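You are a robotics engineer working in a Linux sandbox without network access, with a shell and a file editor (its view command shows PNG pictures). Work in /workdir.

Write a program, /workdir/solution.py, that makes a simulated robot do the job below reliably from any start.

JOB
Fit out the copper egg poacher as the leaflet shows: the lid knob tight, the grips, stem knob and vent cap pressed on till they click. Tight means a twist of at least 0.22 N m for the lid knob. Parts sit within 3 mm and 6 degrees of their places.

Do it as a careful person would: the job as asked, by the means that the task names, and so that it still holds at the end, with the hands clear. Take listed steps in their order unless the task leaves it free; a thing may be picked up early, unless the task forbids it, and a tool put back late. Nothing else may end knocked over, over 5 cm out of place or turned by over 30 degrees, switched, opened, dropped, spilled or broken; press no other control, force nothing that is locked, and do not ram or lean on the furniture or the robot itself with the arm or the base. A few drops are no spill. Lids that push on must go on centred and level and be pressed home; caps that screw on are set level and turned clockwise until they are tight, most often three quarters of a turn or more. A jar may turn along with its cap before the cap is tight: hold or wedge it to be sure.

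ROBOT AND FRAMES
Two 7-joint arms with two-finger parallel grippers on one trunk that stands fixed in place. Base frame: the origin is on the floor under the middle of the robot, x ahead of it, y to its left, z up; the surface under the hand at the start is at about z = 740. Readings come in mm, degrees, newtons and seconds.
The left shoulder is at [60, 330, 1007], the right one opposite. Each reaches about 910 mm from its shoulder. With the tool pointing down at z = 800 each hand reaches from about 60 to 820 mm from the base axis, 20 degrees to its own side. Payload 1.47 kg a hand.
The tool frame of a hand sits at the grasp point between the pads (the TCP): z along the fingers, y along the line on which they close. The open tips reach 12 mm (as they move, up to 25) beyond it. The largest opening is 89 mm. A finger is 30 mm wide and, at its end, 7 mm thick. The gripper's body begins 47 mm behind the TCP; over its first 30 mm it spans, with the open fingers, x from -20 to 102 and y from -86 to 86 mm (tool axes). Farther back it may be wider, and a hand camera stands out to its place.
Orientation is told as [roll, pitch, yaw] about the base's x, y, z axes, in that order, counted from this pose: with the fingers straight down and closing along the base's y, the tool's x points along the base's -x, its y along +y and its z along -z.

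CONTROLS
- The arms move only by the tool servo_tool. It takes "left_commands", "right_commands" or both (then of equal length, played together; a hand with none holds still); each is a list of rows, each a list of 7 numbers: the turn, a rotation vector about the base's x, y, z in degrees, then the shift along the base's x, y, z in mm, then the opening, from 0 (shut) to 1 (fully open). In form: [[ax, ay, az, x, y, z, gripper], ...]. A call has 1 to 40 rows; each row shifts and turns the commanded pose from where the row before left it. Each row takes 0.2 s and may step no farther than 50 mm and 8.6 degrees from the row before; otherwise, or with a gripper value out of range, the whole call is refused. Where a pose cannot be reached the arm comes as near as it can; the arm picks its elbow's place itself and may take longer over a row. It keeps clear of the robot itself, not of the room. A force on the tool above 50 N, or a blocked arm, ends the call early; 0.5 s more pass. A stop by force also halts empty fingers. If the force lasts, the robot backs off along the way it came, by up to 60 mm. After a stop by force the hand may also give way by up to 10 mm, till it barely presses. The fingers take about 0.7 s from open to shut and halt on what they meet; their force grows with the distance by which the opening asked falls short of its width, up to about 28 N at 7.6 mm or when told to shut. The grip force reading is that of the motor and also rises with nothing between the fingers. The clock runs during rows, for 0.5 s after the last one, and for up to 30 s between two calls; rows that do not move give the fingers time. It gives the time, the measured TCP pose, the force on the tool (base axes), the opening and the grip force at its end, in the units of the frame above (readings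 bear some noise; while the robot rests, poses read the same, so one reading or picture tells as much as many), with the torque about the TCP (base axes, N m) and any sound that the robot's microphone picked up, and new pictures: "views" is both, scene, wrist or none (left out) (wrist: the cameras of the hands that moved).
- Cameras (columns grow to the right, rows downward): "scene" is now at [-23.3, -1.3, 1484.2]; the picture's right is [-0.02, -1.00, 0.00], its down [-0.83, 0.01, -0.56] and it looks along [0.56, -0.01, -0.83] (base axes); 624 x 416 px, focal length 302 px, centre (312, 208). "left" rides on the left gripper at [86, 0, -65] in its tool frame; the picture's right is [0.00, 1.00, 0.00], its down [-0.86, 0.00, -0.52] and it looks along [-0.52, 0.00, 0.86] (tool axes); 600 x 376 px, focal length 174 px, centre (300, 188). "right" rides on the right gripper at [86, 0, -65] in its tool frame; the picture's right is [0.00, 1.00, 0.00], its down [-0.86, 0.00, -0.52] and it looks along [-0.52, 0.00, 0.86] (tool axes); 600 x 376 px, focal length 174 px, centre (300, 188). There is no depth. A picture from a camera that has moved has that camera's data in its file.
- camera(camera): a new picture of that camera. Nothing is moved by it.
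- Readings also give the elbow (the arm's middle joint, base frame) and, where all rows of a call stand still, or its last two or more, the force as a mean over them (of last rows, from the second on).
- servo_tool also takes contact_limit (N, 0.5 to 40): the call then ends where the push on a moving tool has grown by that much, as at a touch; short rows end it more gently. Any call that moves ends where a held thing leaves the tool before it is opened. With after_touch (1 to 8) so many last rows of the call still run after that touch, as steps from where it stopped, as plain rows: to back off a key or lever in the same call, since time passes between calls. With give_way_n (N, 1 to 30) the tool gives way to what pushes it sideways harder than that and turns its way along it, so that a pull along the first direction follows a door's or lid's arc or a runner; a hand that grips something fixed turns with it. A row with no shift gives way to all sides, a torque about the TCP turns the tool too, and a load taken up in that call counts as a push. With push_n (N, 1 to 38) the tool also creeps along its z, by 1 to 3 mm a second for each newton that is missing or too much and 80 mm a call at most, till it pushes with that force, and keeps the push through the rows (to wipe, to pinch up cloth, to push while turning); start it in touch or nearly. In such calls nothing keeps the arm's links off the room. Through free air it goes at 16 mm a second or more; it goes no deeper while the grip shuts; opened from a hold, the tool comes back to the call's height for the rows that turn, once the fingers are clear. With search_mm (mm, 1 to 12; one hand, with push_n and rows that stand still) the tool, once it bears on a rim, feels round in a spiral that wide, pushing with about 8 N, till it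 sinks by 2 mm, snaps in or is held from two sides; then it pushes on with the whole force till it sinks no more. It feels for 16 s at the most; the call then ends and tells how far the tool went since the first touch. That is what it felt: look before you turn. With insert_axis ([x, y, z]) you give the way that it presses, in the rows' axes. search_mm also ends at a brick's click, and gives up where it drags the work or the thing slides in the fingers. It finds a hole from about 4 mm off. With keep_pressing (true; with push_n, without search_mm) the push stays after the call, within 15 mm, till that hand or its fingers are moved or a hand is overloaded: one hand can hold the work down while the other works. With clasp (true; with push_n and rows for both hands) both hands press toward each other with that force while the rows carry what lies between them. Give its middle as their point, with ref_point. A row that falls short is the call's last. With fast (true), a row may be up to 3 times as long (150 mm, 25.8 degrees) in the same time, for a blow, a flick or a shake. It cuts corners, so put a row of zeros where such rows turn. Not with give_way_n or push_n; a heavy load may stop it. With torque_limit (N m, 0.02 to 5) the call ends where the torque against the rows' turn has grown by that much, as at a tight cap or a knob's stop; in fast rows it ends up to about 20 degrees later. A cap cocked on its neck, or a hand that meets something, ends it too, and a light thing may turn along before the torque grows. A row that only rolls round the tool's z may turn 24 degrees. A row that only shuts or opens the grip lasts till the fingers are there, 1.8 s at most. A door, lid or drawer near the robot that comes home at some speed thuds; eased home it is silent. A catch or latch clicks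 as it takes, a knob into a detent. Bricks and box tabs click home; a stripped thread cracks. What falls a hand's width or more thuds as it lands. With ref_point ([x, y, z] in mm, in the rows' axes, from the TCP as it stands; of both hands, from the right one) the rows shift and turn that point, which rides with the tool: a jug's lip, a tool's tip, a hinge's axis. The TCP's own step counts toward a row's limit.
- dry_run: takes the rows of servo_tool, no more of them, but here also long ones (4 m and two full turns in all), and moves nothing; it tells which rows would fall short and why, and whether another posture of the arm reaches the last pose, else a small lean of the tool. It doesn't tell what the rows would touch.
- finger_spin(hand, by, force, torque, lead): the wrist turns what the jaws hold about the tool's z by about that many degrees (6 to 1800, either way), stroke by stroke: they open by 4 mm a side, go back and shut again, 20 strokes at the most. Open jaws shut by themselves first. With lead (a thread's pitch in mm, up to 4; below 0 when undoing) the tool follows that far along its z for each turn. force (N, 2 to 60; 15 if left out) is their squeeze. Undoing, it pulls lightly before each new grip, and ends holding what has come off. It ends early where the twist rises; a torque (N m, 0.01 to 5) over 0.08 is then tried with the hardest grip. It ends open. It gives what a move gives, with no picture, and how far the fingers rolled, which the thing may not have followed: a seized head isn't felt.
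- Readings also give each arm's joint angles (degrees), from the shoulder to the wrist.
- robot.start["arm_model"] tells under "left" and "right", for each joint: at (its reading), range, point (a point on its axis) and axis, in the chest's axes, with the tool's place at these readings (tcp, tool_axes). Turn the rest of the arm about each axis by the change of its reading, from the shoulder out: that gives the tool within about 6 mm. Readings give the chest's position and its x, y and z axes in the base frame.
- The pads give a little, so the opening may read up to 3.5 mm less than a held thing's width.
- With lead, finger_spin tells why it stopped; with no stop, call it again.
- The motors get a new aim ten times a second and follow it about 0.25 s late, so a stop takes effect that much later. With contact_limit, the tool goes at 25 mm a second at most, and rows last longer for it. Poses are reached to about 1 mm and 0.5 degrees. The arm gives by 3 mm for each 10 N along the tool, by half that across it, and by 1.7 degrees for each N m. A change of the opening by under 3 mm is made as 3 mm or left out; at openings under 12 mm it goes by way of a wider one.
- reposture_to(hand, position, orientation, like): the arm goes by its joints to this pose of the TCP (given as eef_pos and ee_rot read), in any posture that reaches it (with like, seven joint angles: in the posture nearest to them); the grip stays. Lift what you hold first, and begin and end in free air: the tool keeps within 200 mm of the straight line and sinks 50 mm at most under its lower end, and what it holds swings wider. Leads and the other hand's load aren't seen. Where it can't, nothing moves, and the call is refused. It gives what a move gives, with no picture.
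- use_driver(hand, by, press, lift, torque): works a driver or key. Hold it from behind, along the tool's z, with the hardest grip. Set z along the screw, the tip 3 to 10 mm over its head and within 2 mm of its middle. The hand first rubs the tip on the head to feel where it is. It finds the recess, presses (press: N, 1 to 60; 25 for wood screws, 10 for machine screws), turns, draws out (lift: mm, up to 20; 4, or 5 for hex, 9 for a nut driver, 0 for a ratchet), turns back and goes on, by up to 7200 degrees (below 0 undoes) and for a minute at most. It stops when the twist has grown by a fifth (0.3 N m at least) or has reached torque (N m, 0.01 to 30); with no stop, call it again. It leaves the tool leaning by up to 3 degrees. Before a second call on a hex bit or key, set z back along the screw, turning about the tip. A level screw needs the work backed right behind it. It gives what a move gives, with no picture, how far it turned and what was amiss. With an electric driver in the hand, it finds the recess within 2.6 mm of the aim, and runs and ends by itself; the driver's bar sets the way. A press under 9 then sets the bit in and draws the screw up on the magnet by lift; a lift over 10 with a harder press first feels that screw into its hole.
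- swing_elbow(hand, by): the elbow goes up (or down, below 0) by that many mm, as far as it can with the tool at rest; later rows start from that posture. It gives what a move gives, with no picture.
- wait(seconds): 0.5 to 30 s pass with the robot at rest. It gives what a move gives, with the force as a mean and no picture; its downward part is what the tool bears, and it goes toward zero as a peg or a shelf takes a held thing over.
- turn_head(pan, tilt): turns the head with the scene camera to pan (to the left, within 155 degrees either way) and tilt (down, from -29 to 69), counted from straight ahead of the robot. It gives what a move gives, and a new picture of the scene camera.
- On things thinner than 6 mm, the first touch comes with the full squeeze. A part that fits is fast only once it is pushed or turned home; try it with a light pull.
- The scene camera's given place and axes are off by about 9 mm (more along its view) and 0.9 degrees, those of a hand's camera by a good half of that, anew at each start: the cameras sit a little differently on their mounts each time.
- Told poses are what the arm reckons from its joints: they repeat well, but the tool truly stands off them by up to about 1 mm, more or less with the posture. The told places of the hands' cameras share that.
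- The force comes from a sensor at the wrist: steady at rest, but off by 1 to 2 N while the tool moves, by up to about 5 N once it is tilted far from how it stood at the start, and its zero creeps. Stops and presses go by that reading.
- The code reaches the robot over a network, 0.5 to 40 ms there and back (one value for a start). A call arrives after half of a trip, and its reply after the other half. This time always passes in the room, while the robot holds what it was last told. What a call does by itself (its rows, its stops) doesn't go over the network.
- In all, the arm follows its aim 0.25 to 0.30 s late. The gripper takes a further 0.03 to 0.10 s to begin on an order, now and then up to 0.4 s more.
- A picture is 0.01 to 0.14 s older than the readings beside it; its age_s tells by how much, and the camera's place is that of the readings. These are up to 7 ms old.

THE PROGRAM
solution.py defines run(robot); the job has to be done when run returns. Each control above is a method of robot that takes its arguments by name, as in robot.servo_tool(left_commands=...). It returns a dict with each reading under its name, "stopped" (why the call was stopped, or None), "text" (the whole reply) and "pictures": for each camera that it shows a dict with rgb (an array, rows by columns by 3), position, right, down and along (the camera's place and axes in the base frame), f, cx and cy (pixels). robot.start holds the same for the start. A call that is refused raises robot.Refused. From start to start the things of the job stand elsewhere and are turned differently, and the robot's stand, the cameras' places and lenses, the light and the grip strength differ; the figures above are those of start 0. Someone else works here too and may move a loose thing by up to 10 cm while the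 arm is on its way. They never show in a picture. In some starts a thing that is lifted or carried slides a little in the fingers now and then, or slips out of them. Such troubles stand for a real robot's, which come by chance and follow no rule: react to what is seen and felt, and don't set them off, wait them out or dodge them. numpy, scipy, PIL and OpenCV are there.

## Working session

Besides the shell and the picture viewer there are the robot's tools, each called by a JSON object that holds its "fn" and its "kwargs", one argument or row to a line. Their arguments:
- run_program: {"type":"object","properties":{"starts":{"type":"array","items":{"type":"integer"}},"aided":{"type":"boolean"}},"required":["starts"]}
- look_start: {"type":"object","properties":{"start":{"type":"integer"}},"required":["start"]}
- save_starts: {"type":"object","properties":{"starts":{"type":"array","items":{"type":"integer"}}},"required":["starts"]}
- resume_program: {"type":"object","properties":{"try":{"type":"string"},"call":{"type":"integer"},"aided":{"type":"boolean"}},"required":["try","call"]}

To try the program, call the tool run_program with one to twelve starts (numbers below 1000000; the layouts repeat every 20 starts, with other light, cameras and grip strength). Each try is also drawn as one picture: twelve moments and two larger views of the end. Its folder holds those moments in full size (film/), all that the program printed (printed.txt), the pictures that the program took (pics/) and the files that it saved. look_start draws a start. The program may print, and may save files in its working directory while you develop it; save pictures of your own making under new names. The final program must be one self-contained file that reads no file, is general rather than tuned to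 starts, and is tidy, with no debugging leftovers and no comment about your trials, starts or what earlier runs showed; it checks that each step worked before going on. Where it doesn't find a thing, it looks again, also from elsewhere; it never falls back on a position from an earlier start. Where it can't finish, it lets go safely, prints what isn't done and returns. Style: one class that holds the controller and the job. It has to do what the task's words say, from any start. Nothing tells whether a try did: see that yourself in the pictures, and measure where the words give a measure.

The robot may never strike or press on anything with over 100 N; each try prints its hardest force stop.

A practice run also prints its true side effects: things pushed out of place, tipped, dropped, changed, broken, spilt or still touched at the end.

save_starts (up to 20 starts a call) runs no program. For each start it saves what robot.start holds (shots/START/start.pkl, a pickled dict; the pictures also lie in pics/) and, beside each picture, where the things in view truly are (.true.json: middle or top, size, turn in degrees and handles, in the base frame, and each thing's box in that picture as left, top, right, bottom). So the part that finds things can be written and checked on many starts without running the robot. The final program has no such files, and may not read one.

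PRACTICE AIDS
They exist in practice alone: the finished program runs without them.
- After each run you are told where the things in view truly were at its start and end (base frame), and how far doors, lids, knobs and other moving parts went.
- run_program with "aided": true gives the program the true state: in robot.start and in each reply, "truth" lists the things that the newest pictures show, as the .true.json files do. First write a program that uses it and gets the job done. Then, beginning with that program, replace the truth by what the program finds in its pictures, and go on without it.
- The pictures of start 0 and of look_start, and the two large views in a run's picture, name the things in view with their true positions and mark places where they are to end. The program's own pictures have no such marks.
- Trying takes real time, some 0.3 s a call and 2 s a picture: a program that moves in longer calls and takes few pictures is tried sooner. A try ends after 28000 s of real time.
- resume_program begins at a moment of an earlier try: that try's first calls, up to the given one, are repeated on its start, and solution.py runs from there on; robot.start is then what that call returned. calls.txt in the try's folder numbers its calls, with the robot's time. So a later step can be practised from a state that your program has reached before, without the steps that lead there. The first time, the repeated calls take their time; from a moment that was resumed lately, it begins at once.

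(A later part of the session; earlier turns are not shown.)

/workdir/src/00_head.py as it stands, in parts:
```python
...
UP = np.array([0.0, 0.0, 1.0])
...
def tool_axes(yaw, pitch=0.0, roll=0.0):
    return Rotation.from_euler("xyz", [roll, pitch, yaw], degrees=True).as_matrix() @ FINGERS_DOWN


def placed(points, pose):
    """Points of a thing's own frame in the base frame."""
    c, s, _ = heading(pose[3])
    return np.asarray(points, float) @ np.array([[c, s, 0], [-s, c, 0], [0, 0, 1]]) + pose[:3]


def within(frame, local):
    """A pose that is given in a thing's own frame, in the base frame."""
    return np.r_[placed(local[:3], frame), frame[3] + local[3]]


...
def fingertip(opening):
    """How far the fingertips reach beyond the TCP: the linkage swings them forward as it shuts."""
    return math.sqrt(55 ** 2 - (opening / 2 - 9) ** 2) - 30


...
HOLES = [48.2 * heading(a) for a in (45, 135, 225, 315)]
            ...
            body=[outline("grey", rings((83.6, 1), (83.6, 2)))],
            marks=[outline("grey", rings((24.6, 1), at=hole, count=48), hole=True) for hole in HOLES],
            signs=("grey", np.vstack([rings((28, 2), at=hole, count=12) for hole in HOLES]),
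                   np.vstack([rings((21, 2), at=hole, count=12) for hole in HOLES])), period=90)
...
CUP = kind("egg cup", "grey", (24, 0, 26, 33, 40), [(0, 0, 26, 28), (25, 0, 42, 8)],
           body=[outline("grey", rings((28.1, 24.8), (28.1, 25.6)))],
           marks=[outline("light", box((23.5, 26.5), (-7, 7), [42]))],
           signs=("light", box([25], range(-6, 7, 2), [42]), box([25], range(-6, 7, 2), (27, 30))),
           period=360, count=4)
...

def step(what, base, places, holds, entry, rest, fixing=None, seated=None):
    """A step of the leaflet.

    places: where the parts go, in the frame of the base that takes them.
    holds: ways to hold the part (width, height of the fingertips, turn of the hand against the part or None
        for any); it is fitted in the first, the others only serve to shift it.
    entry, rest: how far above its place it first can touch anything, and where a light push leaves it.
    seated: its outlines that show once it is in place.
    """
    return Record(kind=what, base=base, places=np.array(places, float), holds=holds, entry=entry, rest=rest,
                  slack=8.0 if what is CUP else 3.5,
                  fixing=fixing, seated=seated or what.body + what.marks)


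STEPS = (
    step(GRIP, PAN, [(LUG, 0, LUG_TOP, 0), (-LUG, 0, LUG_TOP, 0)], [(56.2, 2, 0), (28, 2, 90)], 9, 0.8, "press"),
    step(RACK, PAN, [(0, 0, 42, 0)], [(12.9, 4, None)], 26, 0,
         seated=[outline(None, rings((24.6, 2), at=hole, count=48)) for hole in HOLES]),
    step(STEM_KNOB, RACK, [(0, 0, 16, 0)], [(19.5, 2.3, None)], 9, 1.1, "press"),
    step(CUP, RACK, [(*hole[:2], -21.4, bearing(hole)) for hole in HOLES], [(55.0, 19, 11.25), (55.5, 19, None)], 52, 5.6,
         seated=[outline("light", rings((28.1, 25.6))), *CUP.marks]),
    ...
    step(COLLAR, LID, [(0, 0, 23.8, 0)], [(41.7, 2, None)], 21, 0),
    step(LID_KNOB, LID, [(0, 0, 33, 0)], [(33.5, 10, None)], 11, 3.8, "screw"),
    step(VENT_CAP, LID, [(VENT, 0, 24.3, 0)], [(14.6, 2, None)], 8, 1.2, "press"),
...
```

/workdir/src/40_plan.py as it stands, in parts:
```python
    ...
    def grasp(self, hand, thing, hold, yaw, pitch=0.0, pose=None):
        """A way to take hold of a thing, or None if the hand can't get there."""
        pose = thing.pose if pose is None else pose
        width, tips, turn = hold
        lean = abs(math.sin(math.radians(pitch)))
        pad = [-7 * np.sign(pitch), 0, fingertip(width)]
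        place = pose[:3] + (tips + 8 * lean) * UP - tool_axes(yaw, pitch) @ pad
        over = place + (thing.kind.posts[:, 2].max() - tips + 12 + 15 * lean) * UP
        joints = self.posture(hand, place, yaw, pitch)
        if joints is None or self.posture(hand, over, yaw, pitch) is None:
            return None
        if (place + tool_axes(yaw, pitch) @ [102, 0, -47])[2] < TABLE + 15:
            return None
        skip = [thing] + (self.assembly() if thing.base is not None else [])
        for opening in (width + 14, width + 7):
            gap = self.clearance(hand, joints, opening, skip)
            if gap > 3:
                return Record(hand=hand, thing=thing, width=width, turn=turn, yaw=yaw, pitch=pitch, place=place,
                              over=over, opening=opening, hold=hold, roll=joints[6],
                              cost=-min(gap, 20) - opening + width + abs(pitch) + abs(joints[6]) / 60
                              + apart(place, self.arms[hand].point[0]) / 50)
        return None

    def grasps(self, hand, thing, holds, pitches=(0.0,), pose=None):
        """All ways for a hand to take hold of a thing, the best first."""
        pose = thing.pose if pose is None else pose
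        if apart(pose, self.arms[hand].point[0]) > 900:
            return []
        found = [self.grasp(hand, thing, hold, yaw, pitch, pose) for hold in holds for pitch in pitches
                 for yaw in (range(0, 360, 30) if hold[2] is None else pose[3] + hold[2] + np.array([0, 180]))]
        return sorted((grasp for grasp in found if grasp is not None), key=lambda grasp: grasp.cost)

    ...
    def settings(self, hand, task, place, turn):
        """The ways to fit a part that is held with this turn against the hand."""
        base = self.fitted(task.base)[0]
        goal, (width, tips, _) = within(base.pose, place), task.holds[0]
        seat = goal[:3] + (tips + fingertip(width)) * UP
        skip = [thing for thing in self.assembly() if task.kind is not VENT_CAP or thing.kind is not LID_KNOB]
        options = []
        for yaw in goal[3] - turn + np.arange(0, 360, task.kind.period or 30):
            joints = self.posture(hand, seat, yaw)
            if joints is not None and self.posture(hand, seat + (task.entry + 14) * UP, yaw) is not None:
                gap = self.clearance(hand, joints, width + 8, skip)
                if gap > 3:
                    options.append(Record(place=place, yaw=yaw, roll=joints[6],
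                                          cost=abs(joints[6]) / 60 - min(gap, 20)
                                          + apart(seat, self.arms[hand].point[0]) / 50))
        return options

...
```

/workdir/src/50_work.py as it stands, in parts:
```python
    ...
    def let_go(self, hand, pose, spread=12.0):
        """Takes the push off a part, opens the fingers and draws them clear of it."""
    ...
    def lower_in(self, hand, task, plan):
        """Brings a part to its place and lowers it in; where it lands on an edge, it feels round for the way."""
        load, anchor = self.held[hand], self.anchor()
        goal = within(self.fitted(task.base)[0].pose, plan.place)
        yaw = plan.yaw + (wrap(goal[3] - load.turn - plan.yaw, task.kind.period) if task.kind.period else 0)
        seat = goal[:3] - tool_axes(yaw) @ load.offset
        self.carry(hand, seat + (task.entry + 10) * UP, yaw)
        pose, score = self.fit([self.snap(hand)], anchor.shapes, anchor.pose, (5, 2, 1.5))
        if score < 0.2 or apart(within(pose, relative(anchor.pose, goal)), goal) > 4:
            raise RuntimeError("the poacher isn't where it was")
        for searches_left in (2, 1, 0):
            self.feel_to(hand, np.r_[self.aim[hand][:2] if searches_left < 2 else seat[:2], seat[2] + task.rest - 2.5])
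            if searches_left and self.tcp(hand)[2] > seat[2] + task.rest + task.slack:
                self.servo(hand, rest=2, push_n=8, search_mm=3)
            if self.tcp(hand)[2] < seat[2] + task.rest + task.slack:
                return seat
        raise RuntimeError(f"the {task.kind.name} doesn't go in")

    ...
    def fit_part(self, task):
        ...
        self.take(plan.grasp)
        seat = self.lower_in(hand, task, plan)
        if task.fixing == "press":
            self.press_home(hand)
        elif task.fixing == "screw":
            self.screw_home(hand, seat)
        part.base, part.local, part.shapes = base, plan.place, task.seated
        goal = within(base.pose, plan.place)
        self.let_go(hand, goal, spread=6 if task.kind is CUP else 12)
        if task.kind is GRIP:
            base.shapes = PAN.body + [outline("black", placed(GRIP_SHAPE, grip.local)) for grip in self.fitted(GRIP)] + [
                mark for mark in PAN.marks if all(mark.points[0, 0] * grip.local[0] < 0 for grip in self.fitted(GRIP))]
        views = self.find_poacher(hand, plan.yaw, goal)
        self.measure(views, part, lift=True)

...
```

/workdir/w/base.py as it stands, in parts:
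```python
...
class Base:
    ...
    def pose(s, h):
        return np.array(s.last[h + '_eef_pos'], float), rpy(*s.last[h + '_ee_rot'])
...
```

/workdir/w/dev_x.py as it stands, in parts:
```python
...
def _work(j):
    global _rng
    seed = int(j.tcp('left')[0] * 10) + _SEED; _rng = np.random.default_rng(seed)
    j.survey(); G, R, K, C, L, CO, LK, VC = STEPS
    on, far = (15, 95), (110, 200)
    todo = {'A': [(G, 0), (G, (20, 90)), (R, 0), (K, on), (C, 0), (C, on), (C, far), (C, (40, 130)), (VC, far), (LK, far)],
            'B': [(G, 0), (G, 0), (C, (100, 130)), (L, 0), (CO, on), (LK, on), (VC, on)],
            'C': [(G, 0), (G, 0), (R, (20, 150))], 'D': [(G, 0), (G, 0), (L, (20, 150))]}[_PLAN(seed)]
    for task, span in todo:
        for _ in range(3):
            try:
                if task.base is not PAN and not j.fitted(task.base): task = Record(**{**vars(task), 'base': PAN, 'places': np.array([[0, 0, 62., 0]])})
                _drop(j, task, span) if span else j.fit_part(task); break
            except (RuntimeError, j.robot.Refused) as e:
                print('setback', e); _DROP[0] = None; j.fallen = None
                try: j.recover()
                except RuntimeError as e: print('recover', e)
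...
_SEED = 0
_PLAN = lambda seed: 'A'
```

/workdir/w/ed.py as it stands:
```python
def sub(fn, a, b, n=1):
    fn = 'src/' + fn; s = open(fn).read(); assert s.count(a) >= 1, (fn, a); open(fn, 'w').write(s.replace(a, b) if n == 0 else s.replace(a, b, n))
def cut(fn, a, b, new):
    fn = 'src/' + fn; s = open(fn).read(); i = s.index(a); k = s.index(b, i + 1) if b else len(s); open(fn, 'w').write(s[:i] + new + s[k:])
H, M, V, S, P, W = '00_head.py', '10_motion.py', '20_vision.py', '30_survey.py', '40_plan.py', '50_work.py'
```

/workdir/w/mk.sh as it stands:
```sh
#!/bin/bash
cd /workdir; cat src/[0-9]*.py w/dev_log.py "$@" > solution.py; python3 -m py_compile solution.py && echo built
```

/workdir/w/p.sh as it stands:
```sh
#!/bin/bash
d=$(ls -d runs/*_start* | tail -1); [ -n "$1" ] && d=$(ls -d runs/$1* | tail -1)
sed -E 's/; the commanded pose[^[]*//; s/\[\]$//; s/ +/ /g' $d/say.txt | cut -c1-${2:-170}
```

```bash
cd /workdir; export OMP_NUM_THREADS=1 OPENBLAS_NUM_THREADS=1; w/p.sh 037_start10 | sed -n 9,24p; python3 - <<'E'
exec(open('w/ed.py').read())
sub(H,'''    holds: ways to hold the part (width, height of the fingertips, turn of the hand against the part or None
        for any); it is fitted in the first, the others only serve to shift it.
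''','''    holds: ways to hold the part; it is fitted in the first, the others only serve to shift it.
''')
sub(H,'def step(what,','''def hold(width, tips, turn=None, out=0.0):
    """A way to hold a standing part.

    tips: the height of the fingertips on it.
    turn: of the hand against the part, or None for any.
    out: how far along the part's x the fingers are from its middle.
    """
    return Record(width=width, tips=tips, turn=turn, point=np.array([out, 0.0, tips]))


def step(what,''')
sub(H,'[(56.2, 2, 0), (28, 2, 90)]','[hold(56.2, 2, 0), hold(28, 2, 90)]')
for a in ('12.9, 4','19.5, 2.3','14, 25','41.7, 2','33.5, 10','14.6, 2'): sub(H,'[(%s, None)]'%a,'[hold(%s)]'%a)
sub(H,'[(55.0, 19, 11.25), (55.5, 19, None)], 52, 5.6,','\n         [hold(14, 29, 0, out=18), hold(55.5, 19)], 48, 0,')
sub(H,'for hole in HOLES], \n','for hole in HOLES],\n')
sub(H,'''                  slack=8.0 if what is CUP else 3.5,
''','')
sub(W,'task.rest + task.slack','task.rest + 3.5',0)
sub(W,'self.let_go(hand, goal, spread=6 if task.kind is CUP else 12)','self.let_go(hand, goal, spread=10)')
sub(P,'        width, tips, turn = hold\n','        width, tips = hold.width, hold.tips\n')
sub(P,'place = pose[:3] + (tips + 8 * lean) * UP - tool_axes(yaw, pitch) @ pad','place = placed(hold.point, pose) + 8 * lean * UP - tool_axes(yaw, pitch) @ pad')
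sub(P,'width=width, turn=turn, yaw','width=width, yaw')
sub(P,'if hold[2] is None else pose[3] + hold[2] +','if hold.turn is None else pose[3] + hold.turn +')
sub(P,'''        goal, (width, tips, _) = within(base.pose, place), task.holds[0]
        seat = goal[:3] + (tips + fingertip(width)) * UP
''','''        goal, width = within(base.pose, place), task.holds[0].width
        seat = placed(task.holds[0].point, goal) + fingertip(width) * UP
''')
s=open('w/dev_x.py').read()
s=s.replace("_PLAN = lambda seed: 'A'","_PLAN = lambda seed: 'B'").replace("[(G, 0), (G, 0), (C, (100, 130)), (L, 0), (CO, on), (LK, on), (VC, on)]","[(G, 0), (G, 0), (R, 0), (C, 0), (C, 0), (C, 0), (C, 0), (L, 0), (CO, (5, 80)), (LK, (5, 50)), (VC, (5, 50))]")
open('w/dev_x.py','w').write(s)
E
w/mk.sh w/dev_x.py
```

```text
 118 #22 == side grip call 58
 128 #24 poacher [401.01 32.39 740. 89.09] d [0.22 1.2 0. 0.08] 0.81
other there is no clear way for the right hand
 138 #26 == rack call 68
 156 #28 poacher [399.19 30.5 740. 88.87] d [-1.83 -1.89 0. -0.22] 0.86
 175 #30 took rack left [507.86 449.88 740. 81.69] yaw 210 pitch 0 off [ 0.54 -0. 29.7 ] w 12.8
setback the rack slipped out of the left hand
 178 #30 == recover call 83 None
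 186 #32 poacher [399.23 30.64 740. 89.02] d [0.04 0.14 0. 0.15] 0.77
 186 #32 == rack call 87
 239 #47 survey stem(552,132,13) side(242,342,65) egg(243,115,153) pan(399,31,89) egg(339,368,140) egg(322,238,283) egg(556,282,280) collar(464,-136,35) lid(237,-215,2) v
setback no rack is to be seen
 239 #47 == recover call 121 None
 248 #49 poacher [399.2 30.37 740. 88.91] d [-0.03 -0.27 0. -0.12] 0.80
 248 #49 == rack call 125
 301 #64 survey stem(551,132,4) side(242,342,64) egg(241,114,153) pan(399,30,89) egg(339,368,140) egg(322,238,271) egg(556,283,280) collar(464,-136,48) lid(236,-215,-16) 
built
```

{"fn": "run_program", "kwargs": {
  "starts": [14,15,17,18],
  "aided": true
}}

```text
start 14: the program ran to its end; ended at 760 s after 344 calls; force stops 0; side effects: none; picture: runs/038_start14/film.png
truly, at the start (base frame, mm): copper pan middle [639.0, 96.0, 773.0], turned -94.0 degrees; cup rack middle [700.0, 374.0, 752.0], turned -73.0 degrees; egg cup middle [446.0, 328.0, 761.0], turned -12.0 degrees; egg cup middle [542.0, 449.0, 761.0], turned -22.0 degrees; egg cup middle [559.0, 620.0, 761.0], turned -46.0 degrees; egg cup middle [534.0, 307.0, 761.0], turned 61.0 degrees; copper lid middle [670.0, -203.0, 762.0], turned 37.0 degrees; brass knob collar middle [495.0, -83.0, 744.0], turned -50.0 degrees; side grip middle [417.0, 112.0, 747.0], turned -174.0 degrees; side grip middle [496.0, 157.0, 747.0], turned -3.0 degrees; stem knob middle [445.0, 220.0, 747.0], turned -51.0 degrees; lid knob middle [494.0, -163.0, 753.0], turned 66.0 degrees; vent cap middle [585.0, -378.0, 747.0], turned 5.0 degrees
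truly, at the end (base frame, mm): copper pan middle [596.0, 55.0, 773.0], turned -93.0 degrees; copper lid middle [596.0, 55.0, 822.0], turned -91.0 degrees; brass knob collar middle [538.0, -34.0, 744.0], turned -25.0 degrees; side grip middle [602.0, 167.0, 802.0], turned -92.0 degrees; side grip middle [590.0, -57.0, 802.0], turned -94.0 degrees; stem knob middle [445.0, 220.0, 747.0], turned -51.0 degrees; lid knob middle [501.0, -70.0, 753.0], turned -162.0 degrees; leaflet middle [924.0, 91.0, 873.0], turned -91.0 degrees
DROP collar 81 [595.3  53.8 882.6] ([538.0, -34.0, 744.0], 0)
DROP lid knob 91 [596.1  55.3 889. ] ([501.0, -70.0, 753.0], 180)
DROP vent cap 103 [595.   13.2 881.2] ([617.0, -85.0, 747.0], 0)
cpu 107

start 15: the program ran to its end; ended at 772 s after 355 calls; force stops 0; side effects: none; picture: runs/038_start15/film.png
truly, at the start (base frame, mm): copper pan middle [415.0, -20.0, 773.0], turned -90.0 degrees; cup rack middle [563.0, 240.0, 752.0], turned 119.0 degrees; egg cup middle [241.0, 207.0, 761.0], turned 102.0 degrees; egg cup middle [371.0, 426.0, 761.0], turned 112.0 degrees; egg cup middle [265.0, 21.0, 761.0], turned -85.0 degrees; egg cup middle [369.0, 319.0, 761.0], turned -141.0 degrees; copper lid middle [452.0, -362.0, 762.0], turned -107.0 degrees; brass knob collar middle [286.0, -172.0, 744.0], turned -93.0 degrees; side grip middle [545.0, 29.0, 747.0], turned -171.0 degrees; side grip middle [274.0, 113.0, 747.0], turned 92.0 degrees; stem knob middle [461.0, 469.0, 747.0], turned 139.0 degrees; lid knob middle [263.0, -284.0, 753.0], turned 93.0 degrees; vent cap middle [212.0, -232.0, 747.0], turned -78.0 degrees; leaflet middle [684.0, -101.0, 873.0], turned -90.0 degrees
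truly, at the end (base frame, mm): copper pan middle [422.0, 45.0, 773.0], turned -90.0 degrees; copper lid middle [422.0, 45.0, 822.0], turned -90.0 degrees; brass knob collar middle [362.0, -44.0, 744.0], turned -95.0 degrees; side grip middle [422.0, 157.0, 802.0], turned -90.0 degrees; side grip middle [423.0, -67.0, 802.0], turned 90.0 degrees; stem knob middle [461.0, 469.0, 747.0], turned 139.0 degrees; lid knob middle [392.0, -118.0, 756.0], turned -30.0 degrees; vent cap middle [316.0, -125.0, 747.0], turned -69.0 degrees; leaflet middle [684.0, -101.0, 873.0], turned -90.0 degrees
setback the poacher isn't where it was
DROP collar 86 [403.2  14.1 881.7] ([362.0, -44.0, 744.0], 0)
DROP lid knob 96 [423.4  45.  889.1] ([392.0, -118.0, 756.0], 70)
DROP vent cap 108 [422.9   3.1 880.8] ([316.0, -125.0, 747.0], 90)
cpu 105

start 17: the program ran to its end; ended at 761 s after 346 calls; force stops 0; side effects: none; picture: runs/038_start17/film.png
truly, at the start (base frame, mm): copper pan middle [515.0, 30.0, 773.0], turned -90.0 degrees; cup rack middle [621.0, 296.0, 752.0], turned -74.0 degrees; egg cup middle [353.0, 174.0, 761.0], turned -16.0 degrees; egg cup middle [403.0, 347.0, 761.0], turned 148.0 degrees; egg cup middle [595.0, 485.0, 761.0], turned -154.0 degrees; egg cup middle [463.0, 243.0, 761.0], turned 51.0 degrees; copper lid middle [568.0, -258.0, 762.0], turned -70.0 degrees; brass knob collar middle [385.0, -199.0, 744.0], turned 84.0 degrees; side grip middle [372.0, 48.0, 747.0], turned -135.0 degrees; side grip middle [345.0, -53.0, 747.0], turned -168.0 degrees; stem knob middle [475.0, 550.0, 747.0], turned 166.0 degrees; lid knob middle [351.0, -326.0, 753.0], turned -142.0 degrees; vent cap middle [308.0, -210.0, 747.0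], turned -12.0 degrees
truly, at the end (base frame, mm): copper pan middle [514.0, 31.0, 773.0], turned -94.0 degrees; cup rack middle [514.0, 31.0, 794.0], turned -94.0 degrees; egg cup middle [546.0, -6.0, 782.0], turned -48.0 degrees; egg cup middle [482.0, 67.0, 782.0], turned 130.0 degrees; egg cup middle [478.0, -1.0, 782.0], turned -139.0 degrees; egg cup middle [551.0, 62.0, 782.0], turned 42.0 degrees; copper lid middle [513.0, 30.0, 822.0], turned -93.0 degrees; brass knob collar middle [408.0, -137.0, 744.0], turned 98.0 degrees; side grip middle [507.0, -81.0, 802.0], turned -93.0 degrees; side grip middle [521.0, 142.0, 802.0], turned -92.0 degrees; stem knob middle [475.0, 550.0, 747.0], turned 166.0 degrees; lid knob middle [323.0, 84.0, 755.0], turned 132.0 degrees; vent cap middle [444.0, -75.0, 747.0], turned -11.0 degrees; leaflet middle [828.0, -98.0, 873.0], turned -81.0 degrees
setback the left hand missed the side grip
setback the side grip isn't where it was
DROP collar 85 [435.  -95.1 843.6] ([408.0, -137.0, 744.0], 0)
DROP lid knob 97 [513.   31.3 888.1] ([323.0, 84.0, 755.0], 66)
DROP vent cap 109 [510.8 -10.3 881.1] ([444.0, -75.0, 747.0], 0)
cpu 103

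start 18: the program ran to its end; ended at 644 s after 293 calls; force stops 0; side effects: none; picture: runs/038_start18/film.png
truly, at the start (base frame, mm): copper pan middle [421.0, 23.0, 773.0], turned -90.0 degrees; cup rack middle [518.0, 298.0, 752.0], turned -175.0 degrees; egg cup middle [312.0, 461.0, 761.0], turned 160.0 degrees; egg cup middle [291.0, 350.0, 761.0], turned 29.0 degrees; egg cup middle [518.0, 480.0, 761.0], turned 103.0 degrees; egg cup middle [368.0, 238.0, 761.0], turned 48.0 degrees; copper lid middle [533.0, -329.0, 762.0], turned -41.0 degrees; brass knob collar middle [312.0, -157.0, 744.0], turned -168.0 degrees; side grip middle [273.0, 142.0, 747.0], turned 161.0 degrees; side grip middle [284.0, 32.0, 747.0], turned 14.0 degrees; stem knob middle [237.0, 255.0, 747.0], turned -97.0 degrees; lid knob middle [285.0, -279.0, 753.0], turned 94.0 degrees; vent cap middle [339.0, -330.0, 747.0], turned 72.0 degrees; leaflet middle [744.0, 84.0, 873.0], turned -96.0 degrees
truly, at the end (base frame, mm): 
DROP collar 75 [420.5  23.6 881. ] ([358.0, -65.0, 744.0], 180)
DROP lid knob 85 [421.2  22.8 888.3] None
DROP vent cap 93 [420.2 -19.3 880.5] None
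cpu 99
```

```bash
cd /workdir; for k in 14 15 17 18; do w/p.sh 038_start$k 160 | grep -E "SEARCH|setback|!|sits egg" | sed -E 's/ call [0-9]+//; s/ j3.*//; s/^ *//'; done
```

```text
159 #24 ! stopped in row 3 (left hand): it sank and bears again, or is held from two sides[] [602.5, 166.0, 820.0]
164 #24 SEARCH [-2.2 -2.6 -6.8] [0.1 0. 1.4] stopped in row 3 (left hand): it sank and bears again, or is held from two sides['stopped in row 3 (left hand): it
378 #49 sits egg cup [ 0.5 0.3 3.6 -0.1] 0.35 true [-1.2 0.2 0.4 0. ]
426 #56 sits egg cup [-1.4 -0. 1.8 0.3] 0.74 true [-0.2 -0.2 0.4 0. ]
473 #63 sits egg cup [-0.3 0.7 1.8 -0.9] 0.77 true [0.2 1.2 0.4 0. ]
525 #70 sits egg cup [-0.1 0.2 0.6 0.2] 0.41 true [0.1 0.8 0.4 0. ]
setback the poacher isn't where it was
186 #29 ! stopped in row 3 (left hand): it sank and bears again, or is held from two sides[] [422.4, 160.9, 819.5]
191 #29 SEARCH [-2.3 3. -6.9] [-0.1 0.1 0.3] stopped in row 3 (left hand): it sank and bears again, or is held from two sides['stopped in row 3 (left hand): it
279 #38 ! stopped in row 3 (right hand): it sank and bears again, or is held from two sides[] [422.0, -66.6, 819.4]
282 #38 SEARCH [ 0.7 0.6 -6.6] [-0.5 -0.2 1.2] stopped in row 3 (right hand): it sank and bears again, or is held from two sides['stopped in row 3 (right hand)
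397 #54 sits egg cup [-0.1 -0.7 0.2 0.9] 0.40 true [-0.1 -0.1 0.4 2. ]
444 #61 sits egg cup [-0.1 -1.2 1.8 -0.9] 0.70 true [-0.1 -0.9 0.4 -1. ]
490 #68 sits egg cup [-0.4 -0.2 1.5 4.4] 0.41 true [-0.9 -0.9 0.4 2. ]
539 #75 sits egg cup [-0.4 -0.1 1.7 0.1] 0.67 true [-0.9 -1.1 0.4 0. ]
setback the left hand missed the side grip
setback the side grip isn't where it was
265 #37 ! stopped in row 3 (left hand): it sank and bears again, or is held from two sides[] [506.2, -79.1, 816.7]
282 #37 SEARCH [-3.4 1.3 -8.5] [ 1. 0.2 -0.8] stopped in row 3 (left hand): it sank and bears again, or is held from two sides['stopped in row 3 (left hand): i
392 #53 sits egg cup [-0.4 -0.4 1.4 -0.3] 0.25 true [-0.4 0.4 0.4 -1. ]
439 #60 sits egg cup [0.2 0.5 3.3 1.7] 0.31 true [-0.6 -0.4 0.4 1. ]
486 #67 sits egg cup [-0.4 -0.2 1.8 1.3] 0.73 true [-0.6 -0.7 0.4 1. ]
539 #74 sits egg cup [ 0. -0.3 1.7 -2. ] 0.72 true [-0.4 -0.4 0.4 0. ]
298 #43 sits egg cup [-0.8 -0.9 0.1 0.9] 0.34 true [-0.7 -0.5 0.4 -0. ]
346 #50 sits egg cup [-0.8 -0.1 1.5 1.5] 0.40 true [-1.3 -0.5 0.4 0. ]
394 #57 sits egg cup [-1.1 -0.4 1.6 -0.1] 0.75 true [-0.5 -0.3 0.4 0. ]
441 #64 sits egg cup [-0.9 0.3 1.6 -0.2] 0.72 true [-0.5 0.3 0.4 0. ]
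```

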